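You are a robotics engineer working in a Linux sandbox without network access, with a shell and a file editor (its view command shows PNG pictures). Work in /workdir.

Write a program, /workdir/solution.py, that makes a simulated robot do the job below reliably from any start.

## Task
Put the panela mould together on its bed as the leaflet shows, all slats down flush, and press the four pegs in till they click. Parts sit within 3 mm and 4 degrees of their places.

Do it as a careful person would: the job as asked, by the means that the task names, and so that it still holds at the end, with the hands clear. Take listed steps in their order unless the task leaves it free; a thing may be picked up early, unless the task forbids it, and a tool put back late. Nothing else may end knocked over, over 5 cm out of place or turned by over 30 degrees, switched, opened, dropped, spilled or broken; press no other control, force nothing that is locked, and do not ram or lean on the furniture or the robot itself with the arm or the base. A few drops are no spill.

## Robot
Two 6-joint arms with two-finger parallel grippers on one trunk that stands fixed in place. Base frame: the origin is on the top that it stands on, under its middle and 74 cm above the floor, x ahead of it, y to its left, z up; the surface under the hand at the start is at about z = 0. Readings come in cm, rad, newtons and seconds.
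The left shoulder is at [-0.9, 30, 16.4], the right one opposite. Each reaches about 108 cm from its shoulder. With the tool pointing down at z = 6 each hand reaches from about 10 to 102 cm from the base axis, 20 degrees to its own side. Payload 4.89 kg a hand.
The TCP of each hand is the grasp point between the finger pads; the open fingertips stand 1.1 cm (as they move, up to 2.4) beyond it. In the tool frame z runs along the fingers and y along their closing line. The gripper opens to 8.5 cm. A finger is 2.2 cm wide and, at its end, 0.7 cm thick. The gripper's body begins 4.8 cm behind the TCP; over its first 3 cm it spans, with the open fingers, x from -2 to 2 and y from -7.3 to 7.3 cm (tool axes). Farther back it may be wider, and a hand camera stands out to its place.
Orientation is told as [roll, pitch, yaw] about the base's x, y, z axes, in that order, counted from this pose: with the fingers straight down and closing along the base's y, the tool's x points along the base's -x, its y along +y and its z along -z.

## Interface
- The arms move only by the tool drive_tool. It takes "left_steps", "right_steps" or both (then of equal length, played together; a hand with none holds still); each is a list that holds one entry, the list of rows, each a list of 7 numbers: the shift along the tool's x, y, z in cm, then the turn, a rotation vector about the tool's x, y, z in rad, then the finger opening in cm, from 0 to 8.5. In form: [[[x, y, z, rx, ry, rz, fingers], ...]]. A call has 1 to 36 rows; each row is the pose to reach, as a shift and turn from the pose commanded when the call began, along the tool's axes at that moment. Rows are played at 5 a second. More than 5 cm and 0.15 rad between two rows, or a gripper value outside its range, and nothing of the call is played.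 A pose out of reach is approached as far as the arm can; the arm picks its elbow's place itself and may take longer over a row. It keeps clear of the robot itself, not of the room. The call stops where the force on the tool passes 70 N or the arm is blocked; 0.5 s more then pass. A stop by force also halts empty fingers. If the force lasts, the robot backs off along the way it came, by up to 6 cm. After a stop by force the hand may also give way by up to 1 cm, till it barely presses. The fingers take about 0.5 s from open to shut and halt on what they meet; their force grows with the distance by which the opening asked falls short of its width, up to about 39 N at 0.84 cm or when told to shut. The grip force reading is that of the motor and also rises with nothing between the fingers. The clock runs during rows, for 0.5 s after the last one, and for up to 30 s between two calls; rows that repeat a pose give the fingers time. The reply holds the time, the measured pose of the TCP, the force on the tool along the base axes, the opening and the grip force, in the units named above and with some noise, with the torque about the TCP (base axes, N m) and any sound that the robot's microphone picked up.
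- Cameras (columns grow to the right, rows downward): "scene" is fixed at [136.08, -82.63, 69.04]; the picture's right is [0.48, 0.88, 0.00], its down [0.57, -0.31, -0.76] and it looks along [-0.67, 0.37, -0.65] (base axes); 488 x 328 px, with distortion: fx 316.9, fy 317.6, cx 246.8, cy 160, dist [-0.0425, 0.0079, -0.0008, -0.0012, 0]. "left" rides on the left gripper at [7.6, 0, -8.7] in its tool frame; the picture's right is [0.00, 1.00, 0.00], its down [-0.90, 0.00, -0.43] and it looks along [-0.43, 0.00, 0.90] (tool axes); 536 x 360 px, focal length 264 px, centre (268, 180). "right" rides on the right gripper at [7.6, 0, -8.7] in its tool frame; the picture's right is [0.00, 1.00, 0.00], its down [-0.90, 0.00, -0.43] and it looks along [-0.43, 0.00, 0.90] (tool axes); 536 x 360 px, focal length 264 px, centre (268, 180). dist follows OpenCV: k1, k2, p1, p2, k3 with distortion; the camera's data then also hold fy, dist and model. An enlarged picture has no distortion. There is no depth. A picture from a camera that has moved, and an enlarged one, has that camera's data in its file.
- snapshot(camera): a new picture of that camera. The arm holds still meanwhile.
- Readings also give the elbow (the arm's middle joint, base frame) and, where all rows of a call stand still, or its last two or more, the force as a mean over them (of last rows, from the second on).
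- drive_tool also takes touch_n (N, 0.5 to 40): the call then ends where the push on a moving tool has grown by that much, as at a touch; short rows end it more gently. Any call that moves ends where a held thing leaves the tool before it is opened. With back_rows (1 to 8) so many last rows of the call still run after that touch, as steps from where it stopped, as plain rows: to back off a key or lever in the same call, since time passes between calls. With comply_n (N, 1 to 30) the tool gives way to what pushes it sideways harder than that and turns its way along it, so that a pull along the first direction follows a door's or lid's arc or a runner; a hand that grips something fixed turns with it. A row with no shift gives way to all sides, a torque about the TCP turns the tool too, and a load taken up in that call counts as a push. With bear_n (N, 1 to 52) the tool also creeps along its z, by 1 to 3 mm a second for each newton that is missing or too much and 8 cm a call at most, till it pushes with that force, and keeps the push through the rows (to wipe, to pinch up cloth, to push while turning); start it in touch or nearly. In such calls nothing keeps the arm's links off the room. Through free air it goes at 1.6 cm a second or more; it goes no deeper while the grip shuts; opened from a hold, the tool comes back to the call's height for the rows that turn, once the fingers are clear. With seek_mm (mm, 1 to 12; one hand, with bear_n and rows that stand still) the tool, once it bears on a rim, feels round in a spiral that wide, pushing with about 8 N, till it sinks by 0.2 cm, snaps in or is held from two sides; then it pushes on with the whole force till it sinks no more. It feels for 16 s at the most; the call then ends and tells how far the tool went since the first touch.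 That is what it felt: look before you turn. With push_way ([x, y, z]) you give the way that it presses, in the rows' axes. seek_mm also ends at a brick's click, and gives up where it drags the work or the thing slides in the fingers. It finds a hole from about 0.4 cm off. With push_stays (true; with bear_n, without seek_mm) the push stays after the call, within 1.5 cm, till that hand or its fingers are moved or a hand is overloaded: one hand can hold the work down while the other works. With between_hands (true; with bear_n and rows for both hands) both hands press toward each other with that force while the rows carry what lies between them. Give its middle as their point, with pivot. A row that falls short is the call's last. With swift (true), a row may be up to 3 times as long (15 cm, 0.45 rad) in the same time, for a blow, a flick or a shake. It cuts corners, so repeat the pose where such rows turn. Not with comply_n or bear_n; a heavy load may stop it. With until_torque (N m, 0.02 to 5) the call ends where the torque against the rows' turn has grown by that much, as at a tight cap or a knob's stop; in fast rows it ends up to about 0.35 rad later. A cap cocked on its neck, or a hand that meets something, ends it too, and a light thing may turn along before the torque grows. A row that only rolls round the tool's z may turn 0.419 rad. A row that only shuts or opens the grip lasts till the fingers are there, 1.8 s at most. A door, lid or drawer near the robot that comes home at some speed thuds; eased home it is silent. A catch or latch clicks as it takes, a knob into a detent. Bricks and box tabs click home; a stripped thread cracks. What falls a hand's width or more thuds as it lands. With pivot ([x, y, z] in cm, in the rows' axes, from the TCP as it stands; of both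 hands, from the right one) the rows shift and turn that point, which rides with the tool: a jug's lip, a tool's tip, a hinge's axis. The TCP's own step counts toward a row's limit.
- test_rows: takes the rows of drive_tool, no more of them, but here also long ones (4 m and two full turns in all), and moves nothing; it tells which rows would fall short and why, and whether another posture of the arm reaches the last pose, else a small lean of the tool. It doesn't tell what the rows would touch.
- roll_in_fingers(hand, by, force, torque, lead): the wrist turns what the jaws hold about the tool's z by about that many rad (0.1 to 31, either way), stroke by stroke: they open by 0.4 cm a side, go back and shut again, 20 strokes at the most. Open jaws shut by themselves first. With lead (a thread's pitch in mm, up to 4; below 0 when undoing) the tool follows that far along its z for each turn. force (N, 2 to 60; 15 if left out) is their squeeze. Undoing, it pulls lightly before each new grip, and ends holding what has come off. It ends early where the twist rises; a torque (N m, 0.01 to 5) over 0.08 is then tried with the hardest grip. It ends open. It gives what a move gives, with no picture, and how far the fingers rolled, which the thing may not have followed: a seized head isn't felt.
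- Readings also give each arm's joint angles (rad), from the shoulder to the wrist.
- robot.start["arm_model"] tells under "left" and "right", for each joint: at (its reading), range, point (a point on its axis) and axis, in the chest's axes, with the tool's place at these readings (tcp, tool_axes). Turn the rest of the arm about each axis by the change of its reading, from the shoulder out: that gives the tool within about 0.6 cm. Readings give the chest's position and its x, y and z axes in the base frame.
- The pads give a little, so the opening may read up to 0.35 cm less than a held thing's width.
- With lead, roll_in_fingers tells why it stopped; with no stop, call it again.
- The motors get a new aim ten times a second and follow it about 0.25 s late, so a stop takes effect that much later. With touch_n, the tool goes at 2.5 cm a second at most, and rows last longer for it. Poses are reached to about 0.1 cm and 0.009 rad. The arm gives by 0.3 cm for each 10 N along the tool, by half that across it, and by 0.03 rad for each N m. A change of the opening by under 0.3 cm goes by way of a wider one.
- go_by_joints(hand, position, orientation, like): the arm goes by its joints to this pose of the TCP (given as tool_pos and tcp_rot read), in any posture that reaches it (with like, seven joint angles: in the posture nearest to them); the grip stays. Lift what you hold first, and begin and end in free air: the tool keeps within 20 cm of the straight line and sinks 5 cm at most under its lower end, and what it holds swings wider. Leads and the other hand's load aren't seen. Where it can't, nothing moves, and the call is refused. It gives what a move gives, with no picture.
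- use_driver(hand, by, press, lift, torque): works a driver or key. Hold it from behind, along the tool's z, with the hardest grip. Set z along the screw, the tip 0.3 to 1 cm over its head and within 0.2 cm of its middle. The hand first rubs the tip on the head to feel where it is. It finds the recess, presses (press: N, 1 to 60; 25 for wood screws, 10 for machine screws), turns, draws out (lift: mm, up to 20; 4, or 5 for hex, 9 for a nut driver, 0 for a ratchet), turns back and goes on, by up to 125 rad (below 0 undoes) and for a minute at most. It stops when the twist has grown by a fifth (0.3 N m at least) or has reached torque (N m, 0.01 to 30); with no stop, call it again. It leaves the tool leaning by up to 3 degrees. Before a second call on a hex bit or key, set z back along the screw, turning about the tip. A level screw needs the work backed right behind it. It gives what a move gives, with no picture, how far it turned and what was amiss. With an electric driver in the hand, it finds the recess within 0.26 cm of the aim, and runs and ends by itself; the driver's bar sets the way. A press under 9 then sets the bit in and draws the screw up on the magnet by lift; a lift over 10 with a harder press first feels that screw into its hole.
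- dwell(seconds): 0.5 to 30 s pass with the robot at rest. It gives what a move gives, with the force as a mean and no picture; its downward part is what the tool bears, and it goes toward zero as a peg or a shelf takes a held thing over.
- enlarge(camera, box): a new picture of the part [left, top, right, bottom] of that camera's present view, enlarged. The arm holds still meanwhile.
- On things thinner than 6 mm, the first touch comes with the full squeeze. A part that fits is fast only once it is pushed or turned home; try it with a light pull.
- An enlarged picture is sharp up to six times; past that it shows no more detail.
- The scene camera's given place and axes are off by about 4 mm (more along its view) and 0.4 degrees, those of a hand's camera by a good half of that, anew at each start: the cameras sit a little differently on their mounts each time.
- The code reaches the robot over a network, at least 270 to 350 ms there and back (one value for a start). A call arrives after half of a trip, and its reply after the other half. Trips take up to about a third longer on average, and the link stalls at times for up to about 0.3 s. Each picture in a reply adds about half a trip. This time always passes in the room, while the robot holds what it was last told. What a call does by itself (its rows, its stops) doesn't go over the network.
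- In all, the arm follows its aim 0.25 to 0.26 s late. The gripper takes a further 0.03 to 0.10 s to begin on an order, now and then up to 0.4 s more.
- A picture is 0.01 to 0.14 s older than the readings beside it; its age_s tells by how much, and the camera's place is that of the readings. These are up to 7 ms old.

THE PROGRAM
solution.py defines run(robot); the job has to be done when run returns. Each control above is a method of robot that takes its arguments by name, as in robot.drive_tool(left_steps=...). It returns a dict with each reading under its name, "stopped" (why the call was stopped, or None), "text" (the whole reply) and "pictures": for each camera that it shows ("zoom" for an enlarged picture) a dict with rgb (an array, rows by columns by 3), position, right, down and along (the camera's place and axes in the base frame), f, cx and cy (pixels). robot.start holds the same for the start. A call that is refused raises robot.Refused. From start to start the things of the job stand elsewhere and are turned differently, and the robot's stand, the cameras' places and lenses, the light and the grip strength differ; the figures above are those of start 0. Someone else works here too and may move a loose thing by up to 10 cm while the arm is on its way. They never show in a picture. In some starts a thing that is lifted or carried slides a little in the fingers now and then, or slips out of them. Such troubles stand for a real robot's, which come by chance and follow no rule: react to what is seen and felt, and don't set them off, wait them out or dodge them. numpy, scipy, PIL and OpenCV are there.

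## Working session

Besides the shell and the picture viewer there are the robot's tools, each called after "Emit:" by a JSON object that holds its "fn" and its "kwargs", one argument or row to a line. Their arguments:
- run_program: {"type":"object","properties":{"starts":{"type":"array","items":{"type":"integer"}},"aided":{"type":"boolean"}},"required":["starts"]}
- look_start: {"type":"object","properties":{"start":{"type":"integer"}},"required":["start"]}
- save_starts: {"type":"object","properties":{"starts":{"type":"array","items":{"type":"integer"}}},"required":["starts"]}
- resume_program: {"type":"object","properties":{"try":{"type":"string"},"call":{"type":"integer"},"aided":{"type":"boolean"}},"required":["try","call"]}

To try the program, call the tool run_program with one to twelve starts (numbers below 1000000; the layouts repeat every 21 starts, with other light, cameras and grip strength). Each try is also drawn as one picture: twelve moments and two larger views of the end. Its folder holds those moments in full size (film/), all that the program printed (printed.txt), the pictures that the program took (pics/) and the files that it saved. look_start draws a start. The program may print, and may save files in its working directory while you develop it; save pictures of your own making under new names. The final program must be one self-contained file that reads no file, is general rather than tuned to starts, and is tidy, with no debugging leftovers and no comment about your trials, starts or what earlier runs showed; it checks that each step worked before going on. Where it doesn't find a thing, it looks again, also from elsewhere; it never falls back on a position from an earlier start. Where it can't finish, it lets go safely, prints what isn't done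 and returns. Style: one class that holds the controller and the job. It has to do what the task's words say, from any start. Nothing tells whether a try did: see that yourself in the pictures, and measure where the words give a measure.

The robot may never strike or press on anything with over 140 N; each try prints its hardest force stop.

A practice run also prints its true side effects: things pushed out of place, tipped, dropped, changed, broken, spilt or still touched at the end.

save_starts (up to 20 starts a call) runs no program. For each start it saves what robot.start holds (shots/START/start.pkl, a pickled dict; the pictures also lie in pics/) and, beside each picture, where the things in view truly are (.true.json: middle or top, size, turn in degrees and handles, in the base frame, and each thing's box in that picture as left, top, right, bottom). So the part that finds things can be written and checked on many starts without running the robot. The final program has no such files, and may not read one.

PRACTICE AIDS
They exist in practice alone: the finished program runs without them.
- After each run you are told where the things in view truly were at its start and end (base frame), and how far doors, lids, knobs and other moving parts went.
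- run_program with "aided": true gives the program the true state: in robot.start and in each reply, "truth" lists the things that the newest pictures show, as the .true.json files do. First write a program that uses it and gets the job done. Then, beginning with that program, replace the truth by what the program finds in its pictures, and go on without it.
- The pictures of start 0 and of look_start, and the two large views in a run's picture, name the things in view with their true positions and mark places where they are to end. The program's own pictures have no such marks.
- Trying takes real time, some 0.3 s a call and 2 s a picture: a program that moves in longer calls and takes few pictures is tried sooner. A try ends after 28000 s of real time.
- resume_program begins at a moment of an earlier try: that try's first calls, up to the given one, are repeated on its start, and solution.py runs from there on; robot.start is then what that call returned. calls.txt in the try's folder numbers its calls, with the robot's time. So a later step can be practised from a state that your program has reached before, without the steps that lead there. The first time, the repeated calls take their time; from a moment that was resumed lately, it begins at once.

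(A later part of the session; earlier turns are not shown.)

```bash
cd /workdir && sed -n 205,214p src/b_shapes.py; sed -n 1,225p src/c_see.py; cat dbg.py; cat mk.sh sm.sh lg.sh
```

```text
    finger = joined([box((-1.1, 1.1), (y, y + 0.7), (tip - 3.75, tip)),
                     box((-0.75, 0.75), (y + 0.7, y + 1.35), (tip - 4, tip - 0.6)),
                     link((y + 0.7, tip - 4.45), (y + 2.6, tip - 5.05), 1.4, 0.55),
                     link((y + 2.6, tip - 5.05), knee, 1.5, 0.6),
                     link((y + 0.7, tip - 4.5), (1.3, -7.7), 1.95, 0.6)])
    return joined([finger, moved(pose(axes=turn(np.pi * Z)), finger), box((-1.6, 1.6), (-2.6, 2.6), (-8, -4.8))])


BODY = joined([box((-2, 2), (-4.3, 4.3), (-10, -6.5)), box((-5.6, -3), (-1.8, 1.8), (-12, -8.3)),
               box((-1.6, 1.6), (-1.5, 1.5), (-2.8, 0.1), CAMERA), box((3.5, 7), (-0.6, 0.6), (-12.8, -10.3))])


# ---------------------------------------------------------------- pictures

GAMMA = 2.2
CHANNELS = np.array([(1 / 3, 1 / 3, 1 / 3), (0.9, -1.3, 0), (0, 1.2, -1.8)])  # edges of brightness and of hue
# Tints (brightness, red over green, green over blue, all as logarithms) counted from the bench's.
TINTS = {
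    "pale": [(0.05, -0.02, -0.02), (-0.3, 0.04, 0.06), (-0.75, 0.11, 0.19)],
    "red": [(-0.24, 0.16, -0.22), (-0.48, 0.26, -0.14), (-0.9, 0.34, -0.04), (-1.45, 0.5, 0.09)],
    "grey": [(-0.12, -0.08, -0.19), (-0.4, 0.0, -0.15), (-0.7, 0.0, -0.17), (-0.95, 0.05, -0.15),
             (-0.45, -0.06, -0.26)],
    "white": [(0.16, -0.2, -0.3)],
    "black": [(-0.7, -0.16, -0.31), (-1.15, -0.07, -0.24), (-1.4, 0.03, -0.08), (-1.5, 0.09, 0.08)],
}
TINT_SPREAD = np.array([0.3, 0.05, 0.06], np.float32)
BEARINGS = 8  # directions that edges are sorted into


def new_camera():
    """mount corrects the pose that a camera gives; tints is a sample of what it has seen."""
    return Record(mount=np.eye(4), tints=np.empty((0, 3), np.float32))


def make_view(picture, camera, opening=None):
    """Prepare a picture for measuring. With opening, the camera's own fingers are masked."""
    rgb, f = picture["rgb"], picture["f"]
    centre = np.array([picture["cx"], picture["cy"]]) - 0.5
    if np.any(picture.get("dist", 0)):
        lens = np.array([[f, 0, centre[0]], [0, picture.get("fy", f), centre[1]], [0, 0, 1]])
        plain = np.array([[f, 0, centre[0]], [0, f, centre[1]], [0, 0, 1]])
        rgb = cv2.undistort(rgb, lens, np.array(picture["dist"], float), None, plain)
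    axes = Rotation.from_matrix(np.array([picture["right"], picture["down"], picture["along"]]).T).as_matrix()
    given = pose(picture["position"], axes)
    view = Record(camera=camera, given=given, pose=given @ camera.mount, f=f, centre=centre, rgb=rgb,
                  size=np.array(rgb.shape[1::-1]), clear=np.ones(rgb.shape[:2], np.uint8),
                  blocked=NOTHING, colours=None, edges=None,
                  per_cm=f * max(-axes[2, 2], 0.4) / max(given[2, 3] - 4, 8))
    light = cv2.GaussianBlur((rgb.astype(np.float32) / 128) ** GAMMA * 128, (0, 0), 0.7)
    light = cv2.transform(light, CHANNELS)
    dx, dy = (cv2.Scharr(light, cv2.CV_32F, *order) / 32 for order in ((1, 0), (0, 1)))
    view.slopes = np.dstack([dot(dx, dx), dot(dx, dy), dot(dy, dy), GAMMA * (cv2.blur(light[..., 0], (7, 7)) + 3.5)])
    if opening is not None:
        for frame, half in zip(*moved(given @ inverse(CAMERA), fingers(opening))):
            corners = project(view, carry(frame, CORNERS * (half + 0.12)))
            cv2.fillConvexPoly(view.clear, cv2.convexHull(np.clip(corners, -9e3, 9e3).astype(np.int32)), 0)
    if len(camera.tints) < 30000:
        camera.tints = np.concatenate([camera.tints, tints_of(rgb)[::8, ::8].reshape(-1, 3)])
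    return view


def tints_of(rgb):
    red, green, blue = cv2.split(np.log(cv2.GaussianBlur(rgb.astype(np.float32), (0, 0), 0.8) + 4))
    return np.dstack([(red + green + blue) / 3, red - green, green - blue])


def colour_map(view, colour):
    """How likely each pixel is to be of that colour. The bench is the yellowest thing about."""
    if view.colours is None:
        yellow = view.camera.tints @ (1, 0, 3)
        bench = np.median(view.camera.tints[yellow > np.percentile(yellow, 84)], axis=0)
        tints = (tints_of(view.rgb) - bench) / TINT_SPREAD
        likeness = {name: np.exp(-np.min([cv2.transform((tints - np.float32(tint) / TINT_SPREAD) ** 2, np.ones((1, 3)))
                                          for tint in some], axis=0) / 3) for name, some in TINTS.items()}
        total = sum(likeness.values()) + 0.01
        view.colours = {name: like / total for name, like in likeness.items()}
    return view.colours[colour]


def edge_clearness(slopes, a, b, faint):
    """From 0 to 1, how plain an edge there is across the direction (a, b); and its slope."""
    xx, xy, yy, level = np.moveaxis(slopes, -1, 0)
    energy = np.maximum(a * a * xx + 2 * a * b * xy + b * b * yy, 0)
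    contrast = np.maximum(energy - 3 * (xx + yy - energy), 0) / np.maximum(level, 7) ** 2
    return contrast / (contrast + faint ** 2), np.sqrt(energy)


def edge_maps(view):
    """For each direction, how near each pixel is to an edge that runs that way."""
    if view.edges is None:
        angles = np.arange(BEARINGS, dtype=np.float32) * np.float32(np.pi / BEARINGS)
        maps = [edge_clearness(view.slopes, -np.sin(angle), np.cos(angle), 0.05)[0] for angle in angles]
        reach = max(1, round(0.13 * view.per_cm))
        view.edges = np.array([cv2.GaussianBlur(cv2.dilate(one, np.ones((2 * reach + 1,) * 2)), (0, 0), reach)
                               for one in maps])
    return view.edges


def project(view, points):
    local = (points - view.pose[:3, 3]) @ view.pose[:3, :3]
    return view.f * local[..., :2] / np.maximum(local[..., 2:], 1e-3) + view.centre


def bearings_of(view, points, directions):
    """Which of the edge maps goes with each of the edges through these points."""
    way = project(view, points + 0.1 * directions) - project(view, points)
    return np.rint(np.arctan2(way[:, 1], way[:, 0]) * BEARINGS / np.pi).astype(int) % BEARINGS


def rays(view, pixels):
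    local = np.concatenate([(pixels - view.centre) / view.f, np.ones_like(pixels[..., :1])], axis=-1)
    return local @ view.pose[:3, :3].T


def at_height(view, pixels, heights):
    """Where the pixels' rays are at these heights."""
    ways, eye = rays(view, pixels), view.pose[:3, 3]
    return eye + ways * ((heights - eye[2]) / np.minimum(ways[..., 2], -1e-3))[..., None]


def in_sight(view, pixels):
    """Which pixels the view shows, and their rows and columns."""
    inside = ((pixels > 3) & (pixels < view.size - 4)).all(axis=-1)
    columns, rows = np.moveaxis(np.rint(pixels * inside[..., None]).astype(int), -1, 0)
    return inside & (view.clear[rows, columns] > 0), rows, columns


def facing(kind, outline, eyes):
    """Which samples of an outline are turned toward each of the eyes (in the thing's frame)."""
    first, second = (eyes @ outline[:, i].T - dot(outline[:, 0], outline[:, i]) for i in (2, 3))
    if kind == "peg":
        return (first > 0) != (second > 0)
    return np.maximum(first, second) > 0.05 * norm(eyes)[:, None]


def turned_to(patches, eyes):
    """Which patches are turned toward each of the eyes; one with no normal always is."""
    return unit(eyes) @ patches[:, 1].T >= 0.25 * norm(patches[:, 1])


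def in_view(view, points, others):
    """Which points the view shows, past the robot's hands and the other things."""
    seen = in_sight(view, project(view, points))[0]
    seen[seen] = ~hidden(joined([others, view.blocked]), points[seen], view.pose[:3, 3], 0.02)
    return seen


def seen_edges(view, kind, place, others):
    """The samples of a thing's outline that the view should show: places and directions."""
    eye, outline = carry(inverse(place), view.pose[:3, 3]), SHAPES[kind].outline
    outline = outline[facing(kind, outline, eye[None])[0]]
    outline = outline[norm(np.cross(outline[:, 1], unit(eye - outline[:, 0]))) > 0.3]
    outline = outline[in_view(view, carry(place, outline[:, 0]), others)]
    return outline[~hidden(SHAPES[kind].solid, outline[:, 0], eye, 0.11 if kind == "peg" else 0.16), :2]


def match_edges(view, place, samples, reach):
    """Search up to reach across each sample for the picture's edge. Returns the samples' places,
    the pixels they move per cm, the offsets found in pixels, a weight for each and the reach in pixels."""
    points = carry(place, samples[:, 0])
    reach = float(np.clip(round(reach * view.f / norm(points - view.pose[:3, 3]).mean()), 1.5, 20))
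    pixels = project(view, points)
    along = unit(project(view, points + 0.02 * samples[:, 1] @ place[:3, :3].T) - pixels)
    across = along[:, ::-1] * (1, -1)
    steps = np.arange(-reach - 1, reach + 1.1, 0.5)
    grid = (pixels[:, None] + steps[:, None] * across[:, None]).astype(np.float32)
    slopes = cv2.remap(view.slopes, grid, None, cv2.INTER_CUBIC)
    clearness, slope = edge_clearness(slopes, across[:, :1], across[:, 1:], 0.025)
    clearness = clearness[:, 1:-1] * (slope[:, 1:-1] >= slope[:, :-2]) * (slope[:, 1:-1] > slope[:, 2:])
    best = (clearness * np.exp(-0.7 * (steps[1:-1] / reach) ** 2)).argmax(axis=1)
    row = np.arange(len(best))
    before, top, after = (slope[row, best + k] for k in range(3))
    offset = steps[best + 1] + np.clip(0.25 * (after - before) / np.maximum(2 * top - before - after, 1e-6), -0.3, 0.3)
    local = (points - view.pose[:3, 3]) @ view.pose[:3, :3]
    inward = -dot(across, local[:, :2])[:, None] / local[:, 2:]
    gain = view.f / local[:, 2:] * np.hstack([across, inward]) @ view.pose[:3, :3].T
    return points, gain, offset, clearness[row, best] / (1 + (offset / (0.45 * reach)) ** 2) ** 2, reach


# ---------------------------------------------------------------- fitting shapes to pictures

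FLAT = np.array([3, 3, 1e-3, 1e-4, 1e-4, 0.3])  # how far a fit may move what stands on the bench
FIXED = FLAT * 1e-4
LOOSE = np.array([1.5, 1.5, 1.5, 0.25, 0.25, 0.25])


def nudged(place, change):
    return pose(place[:3, 3] + change[:3], turn(change[3:]) @ place[:3, :3])


def change_between(first, second):
    return np.concatenate([second[:3, 3] - first[:3, 3], turn_of(second @ inverse(first))])


def floor_under(points, solid):
    """The height of the bench, or of a board of the solid, under each point."""
    boards = is_flat(solid)
    return BOARD_TOP * (distance((solid[0][boards], solid[1][boards]), points * (1, 1, 0) + Z * BOARD_TOP / 2) < -0.2)


def fit(kind, place, views, others, reaches=(0.8, 0.5, 0.25, 0.1), spread=None):
    """Move a thing's pose till its outline lies on the edges in the views.

    spread (6 numbers, or their covariance) tells how far it is likely to be from where it starts."""
    spread = (FLAT if kind in FIXTURES else LOOSE) if spread is None else spread
    prior = np.diag(spread ** -2.0) if spread.ndim == 1 else np.linalg.inv(spread)
    first = place
    for reach in reaches:
        samples = [(view, seen_edges(view, kind, place, others)) for view in views]
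        for _ in range(2):
            normal, pull = prior.copy(), -prior @ change_between(first, place)
            for view, seen in samples:
                if len(seen) > 3:
                    points, gain, offset, weight, span = match_edges(view, place, seen, reach)
                    rows = np.hstack([gain, np.cross(points - place[:3, 3], gain)])
                    normal += rows.T @ (rows * weight[:, None]) / span ** 2
                    pull += rows.T @ (offset * weight) / span ** 2
            points = carry(place, SHAPES[kind].outline[:, 0])
            sunk = floor_under(points, others) - points[:, 2] - 0.05
            if kind in PARTS and sunk.max() > 0:
                row = np.concatenate([Z, np.cross(points[sunk.argmax()] - place[:3, 3], Z)])
                normal, pull = normal + np.outer(row, row) * 100 / reach ** 2, pull + row * sunk.max() * 100 / reach ** 2
            place = nudged(place, np.linalg.solve(normal, pull))
    return place


def lengthwise(kind, samples):
    return np.abs(samples[:, 1, 2 if kind == "peg" else 0]) > 0.9


def agreement(kind, place, views, others):
    """How well the views bear out a thing at this pose, from 0 to 1.
    Its long edges, its other edges and its colour all have to be there."""
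    patches = SHAPES[kind].patches
    sums, counts = np.zeros((2, 2 + len(patches)))


# ================================================================ development only
import time as _time, pickle as _pickle, traceback as _tb
np.set_printoptions(precision=2, suppress=True, linewidth=200)
_S = Record(job=None, n=0, t0=_time.process_time(), pics=0, dumps=0, log=open('log.txt', 'w'))
def _say(*a):
    j = _S.job
    print('[%d|%.0f|%.0f]' % (_S.n, j.readings['time_s'], _time.process_time() - _S.t0), *a, file=_S.log, flush=True)
def _p(T): return '(%.2f %.2f %.2f|h%.1f t%.1f)' % (*T[:3, 3], heading(T[:3, 0]) / DEG, np.arccos(np.clip(T[2, 2], -1, 1)) / DEG)
def _things(ts): return ' '.join('%s%s%.2f' % (t.kind[:4], _p(t.pose), t.score) for t in ts)
def _dump(tag, views, **k):
    _S.dumps += 1
    d = dict(k, tag=tag, views=[dict(n=getattr(v, 'n', 0), name=v.name, pose=v.pose, given=v.given, blocked=v.blocked, opening=v.opening) for v in views],
             things=[dict(vars(t)) for t in _S.job.things], tints={n: c.tints[::7] for n, c in _S.job.cameras.items()} if tag == 'take_in' and _S.dumps < 12 else None)
    with open('dump.pkl', 'ab') as f: _pickle.dump(d, f)
    return '#%d' % _S.dumps
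def _wrapm(name, after=None, before=None):
    f = getattr(MouldJob, name)
    def g(self, *a, **k):
        _S.job = self
        b = before(self, *a, **k) if before else None
        try: r = f(self, *a, **k)
        except Trouble as e:
            if not getattr(e, 'told', 0) and not (name == 'go' and _S.sweep): _say('  !!', name, e, getattr(_S, 'shut', '') if name == 'grasp' else '')
            e.told = 1
            raise
        if after: after(self, r, b, *a, **k)
        return r
    setattr(MouldJob, name, g)
def _wrapf(name, after):
    f = globals()[name]
    def g(*a, **k):
        r = f(*a, **k); after(r, *a, **k); return r
    globals()[name] = g
def _call(self, r, b, control, **k):
    _S.n += 1
    if self.readings['time_s'] > 2000: raise KeyError('too long')
    heard = [l for l in r['text'].split('\n') if 'heard' in l]
    if r['stopped'] or heard:
        h = 'left' if 'left_steps' in k else 'right'
        _say('   stop' if r['stopped'] else '   ', (r['stopped'] or '')[:70], heard, _p(self.tool(h)), r[h + '_ft_force'], r[h + '_gripper_width'])
_wrapm('call', _call)
def _view(self, r, b, name, picture): r.n, r.name, r.opening = _S.n, name, self.width(name) if name in HANDS else None
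_wrapm('view', _view)
_wrapm('take_in', lambda s, r, b, views, kinds=PARTS, anyhow=False: _say(' take_in', _dump('take_in', views, before=b), len(views), 'anyhow' * anyhow, _things(r), [len(s.loose(k)) for k in PARTS]),
       lambda s, *a, **k: [dict(vars(t)) for t in s.things])
_wrapm('survey', lambda s, r, b: _say('survey', _things(t for t in s.things if t.kind in FIXTURES), *[(n, change_between(np.eye(4), c.mount) / (1, 1, 1, DEG, DEG, DEG)) for n, c in s.cameras.items()]))
_wrapm('fill', None, lambda s, slot: _say('FILL', slot.kind, _p(slot.pose)))
_wrapm('grasp', lambda s, r, b, hand, part, way: _say(' grasped', hand, 'w', s.width(hand), 'err', (s.tool(hand) - way.tool)[:3, 3], s.readings[hand + '_ft_force']),
       lambda s, hand, part, way: _say(' grasp', hand, _p(way.tool), 'w%.1f o%.1f' % (way.width, way.opening), 'cost%.1f' % way.cost, 'grip', _p(way.grip)))
_wrapm('let_go', None, lambda s, hand, by=0: _say(' let_go', hand, _p(s.held[hand].part.pose)))
_wrapm('press_home', None, lambda s, slot: _say(' PRESS', _p(slot.part.pose)))
_wrapm('follow', lambda s, r, b, t, views: t.pose is not b and _say('  !! MOVED', _dump('follow', views), t.kind, _p(b), _p(t.pose)), lambda s, t, views: t.pose)
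_wrapf('best_shift', lambda r, part, *a: _say('  DRAG', _p(part.pose), r and (r.cost, _p(r.tool), r.shift)))
_wrapm('set_fingers', lambda s, r, b, hand, o: o == 0 and setattr(_S, 'shut', s.width(hand)))
for _n in ('set_down', 'regrip', 'recover', 'search', 'look_for_lost', 'check_mould'): _wrapm(_n, None, lambda s, *a, _n=_n, **k: _say(_n.upper()))
for _n in ('go', 'inspect', 'pick', 'insert', 'take_from_left'): _wrapm(_n)
_wrapf('fit_in_fingers', lambda r, kind, tool, grip, views, others: _say('  in hand', _dump('held', views, kind=kind, place=r[0], tool=tool, grip=grip), [v.name[0] for v in views], 'score %.2f' % r[1], 'slid', tool[:3, :3].T @ (r[0] - tool @ inverse(grip))[:3, 3], turn_of(inverse(tool) @ r[0] @ grip) / DEG))
_wrapf('best_fit', lambda r, *a, **k: setattr(_S, 'fit', r))
_wrapm('look_into', lambda s, r, b, slot, views: _say(' look_into', _dump('into', views, kind=slot.kind, place=_S.fit[0], slot=slot.pose), slot.kind[:4], r, ''.join(v.name[0] for v in views), 'score %.2f misfit %.2f' % (_S.fit[1], misfit(slot.kind, slot.pose, _S.fit[0])), slot.pose[:3, :3].T @ (_S.fit[0] - slot.pose)[:3, 3], turn_of(inverse(slot.pose) @ _S.fit[0]) / DEG))
_S.sweep = 0
_wrapm('sweep', lambda *a: setattr(_S, 'sweep', 0), lambda *a: setattr(_S, 'sweep', 1))
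_run = run
def run(robot):
    try: _run(robot)
    except Exception:
        _say('EXC', _tb.format_exc()); print(_tb.format_exc()[-300:])
    _say('END')
#!/bin/bash
cat src/[a-f]_*.py > solution.py; [ "$1" = final ] || cat dbg.py $1 >> solution.py; python -m py_compile solution.py; python -m pyflakes solution.py 2>/dev/null | head
#!/bin/bash
# unusual events only
for r in "$@"; do echo "== $r $(tail -1 runs/$r/log.txt)"; grep -a "!!\|DRAG\|REGRIP\|SET_DOWN\|SEARCH\|LOST\|EXC" runs/$r/log.txt | awk '{k=$0; sub(/^[^ ]* */,"",k); if(k!=p) print; p=k}' | cut -c1-150 | head -${N:-14}
awk '/CHECK_MOULD/{s=""} /look_into/{s=s" "$4":"$8"/"$10} END{print "  final:",s}' runs/$r/log.txt; done
#!/bin/bash
# lg.sh run [from-call to-call] : compact log
awk -F'[][|]' -v a=${2:-0} -v b=${3:-99999} '$2>=a && $2<=b' runs/$1/log.txt | grep -v "RECOVER\| grasped\|FILL" | sed 's/the force on the tool changed by as much as was as[ked;]*/touch/; s/ (right hand)//; s/\[\] //' | cut -c1-${4:-210}
```

Emit:
{"fn": "run_program", "kwargs": {
  "starts": [34,35,37,38,39,40,41,51]
}}

```text
start 34: the program ran to its end; ended at 907 s after 421 calls; force stops 0; side effects: none; picture: runs/019_start34/film.png
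truly, at the start (base frame, cm): panela mould bed middle [62.9, -38.9, 2.2], turned 135.0 degrees; long slat middle [89.2, -69.6, 2.8], turned 34.0 degrees; long slat middle [91.8, -55.5, 2.8], turned 44.0 degrees; long slat middle [84.9, -56.6, 2.8], turned 45.0 degrees; cross slat middle [48.3, -21.3, 2.8], turned -122.0 degrees; end beam middle [44.4, -11.1, 2.8], turned -107.0 degrees; cross slat middle [37.8, -12.3, 2.8], turned -119.0 degrees; end beam middle [27.9, -4.9, 2.6], turned 23.0 degrees; locking peg middle [77.2, -49.8, 3.5], turned 157.0 degrees; locking peg middle [77.7, -69.0, 3.5], turned 98.0 degrees; locking peg middle [59.0, -56.3, 3.5], turned 128.0 degrees; locking peg middle [80.6, -36.5, 3.5], turned -88.0 degrees; mould leaflet middle [37.3, -59.2, 13.3], turned 141.0 degrees; cross slat board middle [40.0, -13.5, 0.5], turned 151.0 degrees
truly, at the end (base frame, cm): panela mould bed middle [62.9, -38.9, 2.2], turned 135.0 degrees; long slat middle [58.5, -43.3, 4.9], turned -45.0 degrees; long slat middle [63.0, -38.9, 4.9], turned -45.0 degrees; long slat middle [67.4, -34.5, 4.9], turned 135.0 degrees; cross slat middle [65.4, -41.4, 4.9], turned -135.0 degrees; end beam middle [70.8, -46.6, 4.9], turned -135.0 degrees; cross slat middle [60.5, -36.4, 4.9], turned -135.0 degrees; end beam middle [55.1, -31.2, 4.9], turned 45.0 degrees; locking peg middle [64.3, -53.1, 5.2], turned 120.0 degrees; locking peg middle [77.2, -40.2, 5.2], turned 128.0 degrees; locking peg middle [61.6, -24.7, 5.2], turned -168.0 degrees; locking peg middle [48.7, -37.5, 5.2], turned -76.0 degrees; cross slat board middle [40.0, -13.5, 0.5], turned 151.0 degrees; long slat board middle [88.3, -57.3, 2.3], turned 134.0 degrees; mould leaflet middle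 [37.3, -59.2, 13.3], turned 141.0 degrees
truly, parts that move: snack box front wall turns from 90 (shut) to 0 (open) degrees: -0 at the start, -0 to -0 on the way, -0 at the end
The mould is together, with all slats flush and the four pegs pressed home.

start 35: the program ran to its end; ended at 1017 s after 476 calls; force stops 0; side effects: none; picture: runs/019_start35/film.png
truly, at the start (base frame, cm): panela mould bed middle [66.5, -42.4, 2.2], turned 135.0 degrees; long slat middle [94.3, -77.1, 2.8], turned 46.0 degrees; long slat middle [92.7, -66.5, 2.8], turned -136.0 degrees; long slat middle [88.9, -62.5, 2.8], turned -136.0 degrees; cross slat middle [45.8, -28.7, 2.8], turned 38.0 degrees; end beam middle [44.9, -17.6, 2.8], turned -139.0 degrees; cross slat middle [37.9, 1.3, 2.6], turned -42.0 degrees; end beam middle [27.2, -8.2, 2.4], turned 28.0 degrees; locking peg middle [71.4, -71.5, 3.5], turned 147.0 degrees; locking peg middle [82.9, -33.7, 3.5], turned 66.0 degrees; locking peg middle [87.3, -42.8, 3.5], turned 4.0 degrees; locking peg middle [66.5, -62.9, 3.5], turned -113.0 degrees; cross slat board middle [42.6, -15.0, 0.5], turned 131.0 degrees; mould leaflet middle [49.1, -69.8, 13.3], turned 137.0 degrees; red t-shirt middle [22.7, 11.9, 3.5]
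truly, at the end (base frame, cm): panela mould bed middle [66.5, -42.4, 2.2], turned 135.0 degrees; long slat middle [70.8, -38.0, 4.9], turned 135.0 degrees; long slat middle [66.5, -42.4, 4.9], turned 135.0 degrees; long slat middle [62.1, -46.8, 4.9], turned -45.0 degrees; cross slat middle [69.0, -44.9, 4.9], turned 45.0 degrees; end beam middle [74.3, -50.2, 4.9], turned -135.0 degrees; cross slat middle [64.0, -39.9, 4.9], turned -135.0 degrees; end beam middle [58.7, -34.7, 4.9], turned 45.0 degrees; locking peg middle [65.2, -28.2, 5.2], turned 120.0 degrees; locking peg middle [80.7, -43.8, 5.2], turned 52.0 degrees; locking peg middle [52.3, -41.1, 5.2], turned 31.0 degrees; locking peg middle [67.8, -56.6, 5.2], turned -48.0 degrees; cross slat board middle [42.6, -15.0, 0.5], turned 131.0 degrees; mould leaflet middle [49.1, -69.8, 13.3], turned 137.0 degrees
Trying again: the long slat slipped out of the right hand.
Trying again: the cross slat slipped out of the right hand.
The mould is together, with all slats flush and the four pegs pressed home.

start 37: the program ran to its end; ended at 1051 s after 512 calls; force stops 0; side effects: none; picture: runs/019_start37/film.png
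truly, at the start (base frame, cm): panela mould bed middle [62.9, -38.9, 2.2], turned 135.0 degrees; long slat middle [87.0, -70.8, 2.8], turned 47.0 degrees; long slat middle [89.5, -62.6, 2.8], turned -135.0 degrees; long slat middle [85.6, -58.7, 2.8], turned -135.0 degrees; cross slat middle [44.6, -28.3, 2.8], turned 27.0 degrees; end beam middle [44.6, -17.7, 2.8], turned -135.0 degrees; cross slat middle [32.7, -2.3, 1.8], turned 54.0 degrees; end beam middle [37.8, -17.0, 2.8], turned -134.0 degrees; locking peg middle [97.9, -70.7, 3.5], turned 146.0 degrees; locking peg middle [68.1, -63.3, 3.5], turned -180.0 degrees; locking peg middle [77.9, -26.4, 3.5], turned 29.0 degrees; locking peg middle [78.0, -49.3, 1.4], turned -138.0 degrees; mould leaflet middle [36.8, -56.3, 13.3], turned 120.0 degrees; cross slat board middle [42.1, -15.2, 0.5], turned 135.0 degrees; red t-shirt middle [19.1, 15.5, 3.5]
truly, at the end (base frame, cm): panela mould bed middle [62.9, -38.9, 2.2], turned 135.0 degrees; long slat middle [67.3, -34.5, 4.9], turned -45.0 degrees; long slat middle [62.9, -38.9, 4.9], turned 135.0 degrees; long slat middle [58.6, -43.3, 4.9], turned 135.0 degrees; cross slat middle [65.4, -41.4, 4.9], turned 45.0 degrees; end beam middle [70.7, -46.7, 4.9], turned -135.0 degrees; cross slat middle [60.4, -36.4, 4.9], turned 45.0 degrees; end beam middle [55.2, -31.1, 4.9], turned -135.0 degrees; locking peg middle [77.2, -40.2, 5.2], turned -134.0 degrees; locking peg middle [48.7, -37.5, 5.2], turned -146.0 degrees; locking peg middle [64.3, -53.1, 5.2], turned 0.0 degrees; locking peg middle [61.6, -24.7, 5.2], turned 132.0 degrees; long slat board middle [86.6, -59.7, 2.3], turned 135.0 degrees; cross slat board middle [42.1, -15.2, 0.5], turned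 135.0 degrees
truly, parts that move: snack box lid turns from 90 (shut) to 0 (open) degrees: 0 at the start, 0 to 0 on the way, 0 at the end; snack box lid flap turns from 90 (shut) to 0 (open) degrees: 0 at the start, 0 to 0 on the way, 0 at the end
Trying again: the long slat slipped out of the right hand.
The mould is together, with all slats flush and the four pegs pressed home.

start 38: the program ran to its end; ended at 2005 s after 1206 calls; force stops 0; side effects: gv cross1 is still touched; picture: runs/019_start38/film.png
truly, at the start (base frame, cm): panela mould bed middle [60.7, -42.3, 2.2], turned 136.0 degrees; long slat middle [89.5, -70.4, 2.8], turned -131.0 degrees; long slat middle [91.8, -61.7, 2.8], turned -138.0 degrees; long slat middle [90.2, -54.2, 2.8], turned -128.0 degrees; cross slat middle [48.9, -21.8, 2.8], turned -141.0 degrees; end beam middle [45.1, -17.2, 2.8], turned -141.0 degrees; cross slat middle [41.3, -12.5, 2.8], turned -141.0 degrees; end beam middle [35.9, -2.4, 2.7], turned -105.0 degrees; locking peg middle [80.8, -32.7, 3.5], turned -33.0 degrees; locking peg middle [72.7, -22.5, 3.5], turned -11.0 degrees; locking peg middle [68.7, -69.0, 3.5], turned -140.0 degrees; locking peg middle [70.1, -60.1, 1.4], turned 178.0 degrees; mould leaflet middle [37.0, -54.7, 13.3], turned 131.0 degrees; cross slat board middle [42.9, -14.5, 0.5], turned 129.0 degrees; red t-shirt middle [19.1, 15.5, 3.5]
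truly, at the end (base frame, cm): panela mould bed middle [60.7, -42.3, 2.2], turned 136.0 degrees; long slat middle [65.1, -37.9, 4.9], turned -44.0 degrees; long slat middle [60.7, -42.3, 4.9], turned -44.0 degrees; long slat middle [56.4, -46.7, 4.9], turned -44.0 degrees; cross slat middle [63.6, -45.0, 6.3], turned -134.0 degrees; end beam middle [45.1, -17.2, 2.8], turned -141.0 degrees; cross slat middle [63.1, -44.8, 9.7], turned -134.0 degrees; end beam middle [35.8, -2.4, 2.7], turned -105.0 degrees; locking peg middle [80.8, -32.7, 3.5], turned -33.0 degrees; locking peg middle [72.7, -22.5, 3.5], turned -11.0 degrees; locking peg middle [68.7, -69.0, 3.5], turned -140.0 degrees; locking peg middle [70.1, -60.1, 1.4], turned 178.0 degrees; mould leaflet middle [37.0, -54.7, 13.3], turned 131.0 degrees; long slat board middle [89.1, -58.7, 2.3], turned 132.0 degrees; cross slat board middle [42.9, -14.5, 0.5], turned 129.0 degrees
Trying again: the cross slat did not go home.
Trying again: the cross slat did not go home.
Trying again: the cross slat did not go home.
Trying again: the cross slat seems to have moved.
Trying again: the cross slat did not go in.
Trying again: the cross slat did not go in.
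Trying again: the cross slat did not go in.
Trying again: the cross slat did not go in.
Trying again: the cross slat did not go in.
Trying again: the cross slat did not go in.
Trying again: the cross slat did not go in.
Trying again: the cross slat did not go in.
Trying again: the cross slat did not go in.
Trying again: the cross slat did not go in.
Trying again: the cross slat did not go in.
Trying again: the cross slat did not go in.
n.py", line 1994, in g
    if after: after(self, r, b, *a, **k)
              ~~~~~^^^^^^^^^^^^^^^^^^^^^
  File "solution.py", line 2004, in _call
    if self.readings['time_s'] > 2000: raise KeyError('too long')
                                       ^^^^^^^^^^^^^^^^^^^^^^^^^^
KeyError: 'too long'

start 39: the program ran to its end; ended at 857 s after 423 calls; force stops 0; side effects: none; picture: runs/019_start39/film.png
truly, at the start (base frame, cm): panela mould bed middle [62.9, -38.9, 2.2], turned 135.0 degrees; long slat middle [93.4, -66.4, 2.8], turned -135.0 degrees; long slat middle [89.5, -62.6, 2.8], turned -135.0 degrees; long slat middle [87.3, -33.9, 1.8], turned 133.0 degrees; cross slat middle [48.3, -13.3, 2.8], turned 33.0 degrees; end beam middle [31.6, -25.8, 2.8], turned -139.0 degrees; cross slat middle [35.9, -13.9, 2.8], turned -136.0 degrees; end beam middle [27.7, -4.1, 2.6], turned -94.0 degrees; locking peg middle [76.3, -51.3, 2.6], turned 12.0 degrees; locking peg middle [72.9, -71.0, 3.5], turned 46.0 degrees; locking peg middle [64.5, -61.7, 3.5], turned -143.0 degrees; locking peg middle [99.2, -69.2, 3.5], turned 106.0 degrees; mould leaflet middle [48.7, -65.4, 13.3], turned 134.0 degrees; cross slat board middle [37.6, -15.7, 0.5], turned 134.0 degrees
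truly, at the end (base frame, cm): panela mould bed middle [62.9, -38.9, 2.2], turned 135.0 degrees; long slat middle [67.3, -34.5, 4.9], turned 135.0 degrees; long slat middle [62.9, -38.9, 4.9], turned -45.0 degrees; long slat middle [58.6, -43.3, 4.9], turned 135.0 degrees; cross slat middle [65.4, -41.4, 4.9], turned 45.0 degrees; end beam middle [55.2, -31.1, 4.9], turned -135.0 degrees; cross slat middle [60.4, -36.4, 4.9], turned -135.0 degrees; end beam middle [70.7, -46.7, 4.9], turned -135.0 degrees; locking peg middle [61.6, -24.7, 5.2], turned 56.0 degrees; locking peg middle [64.3, -53.1, 5.2], turned 93.0 degrees; locking peg middle [48.7, -37.5, 5.2], turned -145.0 degrees; locking peg middle [77.2, -40.2, 5.2], turned 144.0 degrees; long slat board middle [86.6, -59.7, 2.3], turned 135.0 degrees; mould leaflet middle [48.7, -65.4, 13.3], turned 134.0 degrees; cross slat board middle [37.6, -15.7, 0.5], turned 134.0 degrees
The mould is together, with all slats flush and the four pegs pressed home.

start 40: the program ran to its end; ended at 955 s after 444 calls; force stops 0; side effects: none; picture: runs/019_start40/film.png
truly, at the start (base frame, cm): panela mould bed middle [59.9, -40.2, 2.2], turned 135.0 degrees; long slat middle [93.3, -66.1, 2.8], turned -136.0 degrees; long slat middle [84.3, -68.2, 2.8], turned -128.0 degrees; long slat middle [85.6, -58.2, 2.8], turned -136.0 degrees; cross slat middle [42.7, -25.3, 2.8], turned 43.0 degrees; end beam middle [67.4, -17.9, 2.4], turned -26.0 degrees; cross slat middle [35.0, -19.8, 2.8], turned -169.0 degrees; end beam middle [34.1, -7.0, 2.8], turned 38.0 degrees; locking peg middle [94.7, -43.7, 0.8], turned -115.0 degrees; locking peg middle [67.3, -68.4, 3.5], turned 161.0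 degrees; locking peg middle [95.0, -72.2, 3.5], turned 52.0 degrees; locking peg middle [77.1, -60.3, 4.0], turned 170.0 degrees; mould leaflet middle [40.1, -57.5, 13.3], turned 125.0 degrees; cross slat board middle [42.5, -14.7, 0.5], turned 135.0 degrees
truly, at the end (base frame, cm): panela mould bed middle [59.9, -40.2, 2.2], turned 135.0 degrees; long slat middle [64.4, -35.8, 4.9], turned 135.0 degrees; long slat middle [55.5, -44.5, 4.9], turned -45.0 degrees; long slat middle [59.9, -40.2, 4.9], turned 135.0 degrees; cross slat middle [62.4, -42.7, 4.9], turned 45.0 degrees; end beam middle [52.2, -32.4, 4.9], turned -136.0 degrees; cross slat middle [57.5, -37.6, 4.9], turned -135.0 degrees; end beam middle [67.7, -48.0, 4.9], turned 45.0 degrees; locking peg middle [58.6, -26.0, 5.2], turned 133.0 degrees; locking peg middle [61.1, -54.4, 5.2], turned -129.0 degrees; locking peg middle [45.7, -38.7, 5.2], turned 16.0 degrees; locking peg middle [74.1, -41.6, 5.2], turned -150.0 degrees; cross slat board middle [42.5, -14.7, 0.5], turned 135.0 degrees; mould leaflet middle [40.1, -57.5, 13.3], turned 125.0 degrees; long slat board middle [86.7, -59.3, 2.3], turned 134.0 degrees
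The mould is together, with all slats flush and the four pegs pressed home.

start 41: the program ran to its end; ended at 1187 s after 537 calls; force stops 0; side effects: none; picture: runs/019_start41/film.png
truly, at the start (base frame, cm): panela mould bed middle [65.5, -36.7, 2.2], turned 133.0 degrees; long slat middle [93.4, -66.4, 2.8], turned -135.0 degrees; long slat middle [89.5, -62.6, 2.8], turned -135.0 degrees; long slat middle [85.6, -58.7, 2.8], turned -135.0 degrees; cross slat middle [51.0, -20.7, 2.8], turned -130.0 degrees; end beam middle [40.0, -6.4, 2.8], turned -52.0 degrees; cross slat middle [32.3, -22.2, 2.8], turned 49.0 degrees; end beam middle [26.7, -14.9, 2.8], turned -105.0 degrees; locking peg middle [79.8, -27.1, 3.5], turned 25.0 degrees; locking peg middle [74.2, -64.5, 1.8], turned 123.0 degrees; locking peg middle [97.5, -68.9, 3.5], turned -128.0 degrees; locking peg middle [90.7, -74.8, 1.3], turned 95.0 degrees; mould leaflet middle [41.4, -61.9, 13.3], turned 131.0 degrees; cross slat board middle [40.6, -16.4, 0.5], turned 138.0 degrees; red t-shirt middle [19.1, 15.5, 3.5]
truly, at the end (base frame, cm): panela mould bed middle [65.5, -36.7, 2.2], turned 133.0 degrees; long slat middle [70.1, -32.5, 4.9], turned -47.0 degrees; long slat middle [61.0, -40.9, 4.9], turned -47.0 degrees; long slat middle [65.5, -36.7, 4.9], turned -47.0 degrees; cross slat middle [67.9, -39.2, 4.9], turned -137.0 degrees; end beam middle [58.0, -28.7, 4.9], turned -137.0 degrees; cross slat middle [63.2, -34.1, 4.9], turned 43.0 degrees; end beam middle [73.0, -44.7, 4.9], turned -137.0 degrees; locking peg middle [66.3, -50.9, 5.2], turned 7.0 degrees; locking peg middle [79.6, -38.5, 5.2], turned 13.0 degrees; locking peg middle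 [51.3, -34.9, 5.2], turned -148.0 degrees; locking peg middle [64.6, -22.4, 5.2], turned 56.0 degrees; long slat board middle [86.6, -59.7, 2.3], turned 135.0 degrees; mould leaflet middle [41.4, -61.9, 13.3], turned 131.0 degrees
truly, parts that move: snack box left side turns from 90 (shut) to 0 (open) degrees: 0 at the start, 0 to 0 on the way, 0 at the end
Trying again: the peg slipped out of the right hand.
Trying again: the right hand did not get hold of the peg.
The mould is together, with all slats flush and the four pegs pressed home.

start 51: the program ran to its end; ended at 1073 s after 490 calls; force stops 0; side effects: none; picture: runs/019_start51/film.png
truly, at the start (base frame, cm): panela mould bed middle [62.9, -38.9, 2.2], turned 135.0 degrees; long slat middle [87.8, -70.0, 2.8], turned -135.0 degrees; long slat middle [99.3, -70.1, 0.9], turned 55.0 degrees; long slat middle [85.6, -58.7, 2.8], turned -135.0 degrees; cross slat middle [63.3, -16.8, 2.5], turned 117.0 degrees; end beam middle [44.6, -17.7, 2.8], turned -135.0 degrees; cross slat middle [44.3, -9.1, 2.8], turned 64.0 degrees; end beam middle [27.3, -10.0, 2.6], turned -158.0 degrees; locking peg middle [85.2, -32.7, 3.5], turned 20.0 degrees; locking peg middle [71.8, -24.3, 3.5], turned 101.0 degrees; locking peg middle [61.7, -58.7, 3.5], turned -130.0 degrees; locking peg middle [74.3, -51.1, 0.8], turned 116.0 degrees; mould leaflet middle [43.2, -58.7, 13.3], turned 135.0 degrees; cross slat board middle [42.1, -15.2, 0.5], turned 135.0 degrees
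truly, at the end (base frame, cm): panela mould bed middle [62.9, -38.9, 2.2], turned 135.0 degrees; long slat middle [58.5, -43.3, 4.9], turned -45.0 degrees; long slat middle [67.3, -34.5, 4.9], turned -45.0 degrees; long slat middle [62.9, -38.9, 4.9], turned -45.0 degrees; cross slat middle [60.4, -36.5, 4.9], turned 45.0 degrees; end beam middle [70.8, -46.7, 4.9], turned -135.0 degrees; cross slat middle [65.4, -41.4, 4.9], turned 45.0 degrees; end beam middle [55.1, -31.1, 4.9], turned -135.0 degrees; locking peg middle [64.3, -53.1, 5.2], turned 15.0 degrees; locking peg middle [48.7, -37.5, 5.2], turned 45.0 degrees; locking peg middle [77.2, -40.2, 5.2], turned -131.0 degrees; locking peg middle [61.6, -24.7, 5.2], turned -168.0 degrees; cross slat board middle [42.1, -15.2, 0.5], turned 135.0 degrees; mould leaflet middle [43.2, -58.7, 13.3], turned 135.0 degrees
The mould is together, with all slats flush and the four pegs pressed home.
```

```bash
cd /workdir; N=10 ./sm.sh 019_start34 019_start35 019_start37 019_start39 019_start40 019_start41 019_start51; ./lg.sh 019_start38 0 420 200 | tail -60
```

```text
== 019_start34 [421|906|207] END
  final:  long:0.60/0.06 long:0.62/0.06 long:0.62/0.09 cros:0.72/0.03 cros:0.70/0.08 end:0.68/0.08 end:0.73/0.13 peg:0.72/0.28 peg:0.72/0.11 peg:0.68/0.16 peg:0.66/0.17
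== 019_start35 [476|1017|261] END
[87|213|76]   !! pick the long slat slipped out of the right hand 
[87|213|76] LOOK_FOR_LOST
[171|402|139]   !! pick the cross slat slipped out of the right hand 
[171|402|139] LOOK_FOR_LOST
[180|425|142]   !! MOVED #15 leaflet (55.54 -62.98 -0.00|h136.7 t0.0) (55.54 -62.99 -0.00|h136.0 t0.0)
  final:  long:0.71/0.06 long:0.69/0.06 long:0.72/0.05 cros:0.77/0.03 cros:0.78/0.04 end:0.76/0.09 end:0.72/0.07 peg:0.70/0.24 peg:0.64/0.17 peg:0.70/0.14 peg:0.71/0.16
== 019_start37 [512|1051|298] END
[127|281|97]   !! go the long slat slipped out of the right hand 
[127|281|97] LOOK_FOR_LOST
[151|363|170] REGRIP
[237|528|201]   !! MOVED #22 board (42.06 -15.09 -0.00|h-135.0 t0.0) (42.11 -15.22 -0.00|h-135.0 t0.0)
[457|927|269] SET_DOWN
  final:  long:0.67/0.05 long:0.63/0.04 long:0.63/0.03 cros:0.80/0.05 cros:0.75/0.04 end:0.76/0.09 end:0.78/0.07 peg:0.70/0.10 peg:0.65/0.23 peg:0.73/0.10 peg:0.76/0.13
== 019_start39 [423|857|203] END
  final:  long:0.67/0.05 long:0.67/0.04 long:0.68/0.05 cros:0.80/0.05 cros:0.78/0.07 end:0.76/0.07 end:0.73/0.06 peg:0.69/0.13 peg:0.69/0.12 peg:0.68/0.10 peg:0.65/0.19
== 019_start40 [444|954|220] END
[389|820|189] SET_DOWN
  final:  long:0.67/0.07 long:0.70/0.06 long:0.66/0.08 cros:0.78/0.06 cros:0.76/0.07 end:0.73/0.10 end:0.73/0.06 peg:0.74/0.12 peg:0.70/0.10 peg:0.71/0.08 peg:0.75/0.24
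== 019_start41 [537|1187|290] END
[346|706|171] SET_DOWN
[367|761|184]   !! go the peg slipped out of the right hand 
[377|778|207] LOOK_FOR_LOST
[403|879|230] SET_DOWN
[467|1024|251]   !! grasp the right hand did not get hold of the peg 4.18
[482|1060|263] SET_DOWN
  final:  long:0.65/0.10 long:0.66/0.07 long:0.65/0.06 cros:0.76/0.06 cros:0.72/0.08 end:0.73/0.09 end:0.70/0.09 peg:0.68/0.29 peg:0.68/0.09 peg:0.72/0.12 peg:0.68/0.12
== 019_start51 [490|1073|253] END
[116|279|99] REGRIP
[369|778|190]   !! MOVED #34 leaflet (49.37 -52.66 -0.00|h136.0 t0.0) (49.53 -52.18 -0.00|h135.3 t0.0)
[408|860|220]   DRAG (72.68 -52.90 1.06|h164.7 t83.6) (np.float64(25.078481790512697), '(71.44 -55.54 3.98|h138.8 t180.0)', array([6.58, 7.53, 0.  ]))
[434|947|225] SET_DOWN
  final:  long:0.68/0.08 long:0.71/0.07 long:0.73/0.05 cros:0.75/0.07 cros:0.78/0.10 end:0.73/0.08 end:0.78/0.07 peg:0.72/0.07 peg:0.69/0.07 peg:0.71/0.05 peg:0.77/0.15
[235|506|144]    stop stopped in row 2: the force on the tool changed by as muc (59.75 -47.93 10.27|h134.9 t180.0) [0.1, 0.0, 0.7] 0.0
[240|510|146]  look_into #27 cros False lrs score 0.30 misfit 0.41 [ 0.18 -0.06  0.27] [10.99 -0.07 -0.14]
[240|510|146]   !! press_home the cross slat did not go home 
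[248|531|153]  take_in #28 4  cros(90.11 -32.22 3.05|h-148.7 t3.6)0.50 [0, 2, 2, 4]
[251|540|154]   !! pick the cross slat seems to have moved 
[260|566|160]  take_in #29 4  cros(41.34 -12.58 2.81|h39.1 t0.1)0.83 end (35.87 -2.43 2.67|h-104.5 t7.5)0.82 end (45.13 -17.23 2.82|h-140.9 t0.2)0.83 [0, 2, 2, 4]
[263|573|161]  grasp right (43.55 -10.78 4.61|h-140.9 t179.9) w1.2 o3.2 cost0.4 grip (2.84 0.00 1.80|h180.0 t180.0)
[274|586|164]   in hand #30 ['l', 'r', 's'] score 0.77 slid [-0.04 -0.06 -0.03] [ 0.12 -0.03 -0.1 ]
[275|593|164]    stop stopped in row 3: the force on the tool changed by as muc (65.24 -42.75 11.37|h-134.3 t179.7) [-0.1, -0.1, 1.6] 1.19
[276|594|164]    stop stopped in row 2: the force on the tool changed by as muc (65.24 -42.75 11.37|h-134.3 t179.7) [-0.5, -0.1, 1.0] 1.19
[277|595|164]    stop stopped in row 1: the force on the tool changed by as muc (65.23 -42.75 11.37|h-134.3 t179.7) [0.2, -0.8, 0.8] 1.19
[285|598|167]   in hand #31 ['l', 'r', 's'] score 0.78 slid [ 0.05 -0.07  0.01] [ 0.04  0.15 -0.07]
[286|605|167]    stop stopped in row 3: the force on the tool changed by as muc (65.23 -42.82 11.38|h-134.8 t179.4) [-0.4, -0.1, 0.3] 1.19
[287|606|167]    stop stopped in row 2: the force on the tool changed by as muc (65.22 -42.80 11.37|h-134.8 t179.4) [-0.8, -0.8, 0.5] 1.19
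[288|608|167]    stop stopped in row 1: the force on the tool changed by as muc (65.23 -42.80 11.38|h-134.8 t179.4) [-0.7, 0.1, 0.3] 1.19
[296|610|170]   in hand #32 ['l', 'r', 's'] score 0.77 slid [-0.03  0.    0.01] [ 0.06 -0.01  0.  ]
[297|618|170]    stop stopped in row 3: the force on the tool changed by as muc (65.11 -42.77 11.38|h-134.3 t179.8) [-0.2, -0.5, 0.8] 1.19
[298|619|170]    stop stopped in row 2: the force on the tool changed by as muc (65.13 -42.76 11.38|h-134.3 t179.8) [0.2, -0.4, 1.0] 1.19
[299|620|170]    stop stopped in row 1: the force on the tool changed by as muc (65.12 -42.75 11.37|h-134.3 t179.8) [0.2, 0.2, 0.7] 1.19
[307|623|173]   in hand #33 ['l', 'r', 's'] score 0.78 slid [ 0.03 -0.01 -0.02] [ 0.01  0.24 -0.  ]
[308|630|173]    stop stopped in row 3: the force on the tool changed by as muc (65.24 -42.64 11.36|h-134.8 t179.4) [0.1, 0.2, 1.7] 1.19
[309|632|173]    stop stopped in row 2: the force on the tool changed by as muc (65.25 -42.63 11.35|h-134.8 t179.4) [0.5, 0.3, 0.5] 1.19
[310|633|173]    stop stopped in row 1: the force on the tool changed by as muc (65.25 -42.62 11.35|h-134.8 t179.4) [0.4, 0.0, 0.9] 1.19
[318|635|176]   in hand #34 ['l', 'r', 's'] score 0.77 slid [-0.01  0.01  0.01] [ 0.01 -0.07 -0.03]
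[319|643|176]    stop stopped in row 3: the force on the tool changed by as muc (65.25 -42.76 11.38|h-134.3 t179.8) [0.2, 0.4, 0.3] 1.19
[320|644|176]    stop stopped in row 2: the force on the tool changed by as muc (65.25 -42.76 11.38|h-134.3 t179.8) [0.0, 0.1, 1.0] 1.19
[321|645|176]    stop stopped in row 1: the force on the tool changed by as muc (65.25 -42.75 11.38|h-134.3 t179.8) [0.2, 0.6, 0.8] 1.19
[322|647|176]   !! insert the cross slat did not go in 
[322|647|176] SET_DOWN
[324|655|177]    stop stopped in row 6: the force on the tool changed by as muc (46.16 -2.94 4.51|h-120.1 t179.6) [-0.8, -0.7, 0.4] 1.19
[324|655|177]  let_go right (44.75 -5.49 2.82|h59.9 t0.1)
[335|680|182]  take_in #35 4  cros(44.72 -5.48 2.78|h59.9 t0.2)0.83 end (35.84 -2.43 2.66|h-104.6 t7.3)0.79 end (45.12 -17.25 2.80|h-140.8 t0.1)0.84 [0, 2, 2, 4]
[338|686|183]  grasp right (43.29 -7.95 4.58|h59.9 t179.8) w1.2 o3.2 cost0.4 grip (2.84 0.00 1.80|h180.0 t180.0)
[349|698|187]   in hand #36 ['l', 'r', 's'] score 0.77 slid [ 0.11  0.04 -0.05] [-0.23  0.07  0.22]
[350|706|187]    stop stopped in row 3: the force on the tool changed by as muc (61.27 -46.89 11.35|h45.3 t179.8) [-0.6, -0.5, 1.4] 1.2
[351|707|187]    stop stopped in row 2: the force on the tool changed by as muc (61.26 -46.88 11.35|h45.4 t179.8) [-0.6, -0.1, 0.5] 1.2
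[352|708|187]    stop stopped in row 1: the force on the tool changed by as muc (61.26 -46.87 11.35|h45.4 t179.8) [-0.5, 0.3, 1.4] 1.2
[360|711|190]   in hand #37 ['l', 'r', 's'] score 0.77 slid [-0.04  0.05 -0.03] [ 0.02 -0.07  0.09]
[361|719|190]    stop stopped in row 3: the force on the tool changed by as muc (61.25 -46.83 11.38|h45.4 t179.8) [-0.1, -0.3, 0.8] 1.2
[362|720|190]    stop stopped in row 2: the force on the tool changed by as muc (61.25 -46.82 11.38|h45.3 t179.8) [0.0, -0.1, -0.3] 1.2
[363|721|190]    stop stopped in row 1: the force on the tool changed by as muc (61.25 -46.81 11.38|h45.3 t179.8) [0.3, 0.4, 1.9] 1.2
[371|724|193]   in hand #38 ['l', 'r', 's'] score 0.77 slid [-0.01  0.02 -0.  ] [-0.09 -0.    0.02]
[372|731|194]    stop stopped in row 3: the force on the tool changed by as muc (61.33 -46.72 11.37|h45.4 t179.8) [0.4, 0.6, 0.5] 1.2
[373|733|194]    stop stopped in row 2: the force on the tool changed by as muc (61.30 -46.72 11.37|h45.3 t179.8) [-0.2, 1.0, 0.5] 1.2
[374|734|194]    stop stopped in row 1: the force on the tool changed by as muc (61.30 -46.72 11.37|h45.4 t179.8) [-0.2, -0.1, 1.3] 1.2
[382|737|197]   in hand #39 ['l', 'r', 's'] score 0.76 slid [0.01 0.01 0.02] [-0.04 -0.03  0.02]
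[383|744|197]    stop stopped in row 3: the force on the tool changed by as muc (61.18 -46.76 11.36|h45.4 t179.9) [-0.3, -0.3, 0.6] 1.2
[384|745|197]    stop stopped in row 2: the force on the tool changed by as muc (61.17 -46.76 11.36|h45.4 t179.8) [-0.8, 0.5, 1.0] 1.2
[385|747|197]    stop stopped in row 1: the force on the tool changed by as muc (61.16 -46.75 11.36|h45.4 t179.8) [-0.3, 0.4, 1.3] 1.2
[393|749|200]   in hand #40 ['l', 'r', 's'] score 0.78 slid [-0.02 -0.01 -0.02] [-0.    0.09 -0.01]
[394|756|200]    stop stopped in row 3: the force on the tool changed by as muc (61.37 -46.70 11.36|h45.3 t179.5) [-0.5, -0.4, 0.2] 1.2
[395|758|200]    stop stopped in row 2: the force on the tool changed by as muc (61.34 -46.69 11.36|h45.3 t179.5) [-0.1, 0.1, 0.5] 1.2
[396|759|200]    stop stopped in row 1: the force on the tool changed by as muc (61.34 -46.68 11.36|h45.3 t179.5) [0.3, -0.3, -0.4] 1.2
[397|760|200]   !! insert the cross slat did not go in 
[397|760|200] SET_DOWN
[400|771|201]    stop stopped in row 6: the force on the tool changed by as muc (46.08 -3.27 4.48|h-120.0 t179.4) [0.0, -0.9, 0.5] 1.2
[400|771|201]  let_go right (44.68 -5.59 2.83|h60.0 t0.2)
[411|796|206]  take_in #41 4  cros(44.76 -5.71 2.79|h60.0 t0.1)0.83 end (35.85 -2.44 2.66|h-104.5 t7.3)0.79 end (45.12 -17.26 2.80|h-140.8 t0.2)0.85 [0, 2, 2, 4]
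[414|804|207]  grasp right (46.19 -3.25 4.59|h-120.0 t179.9) w1.2 o3.2 cost0.4 grip (2.84 0.00 1.80|h180.0 t180.0)
    self.slide(hand, raised(self.tool(hand), max(25 - self.tool(hand)[2, 3], 0)))
```

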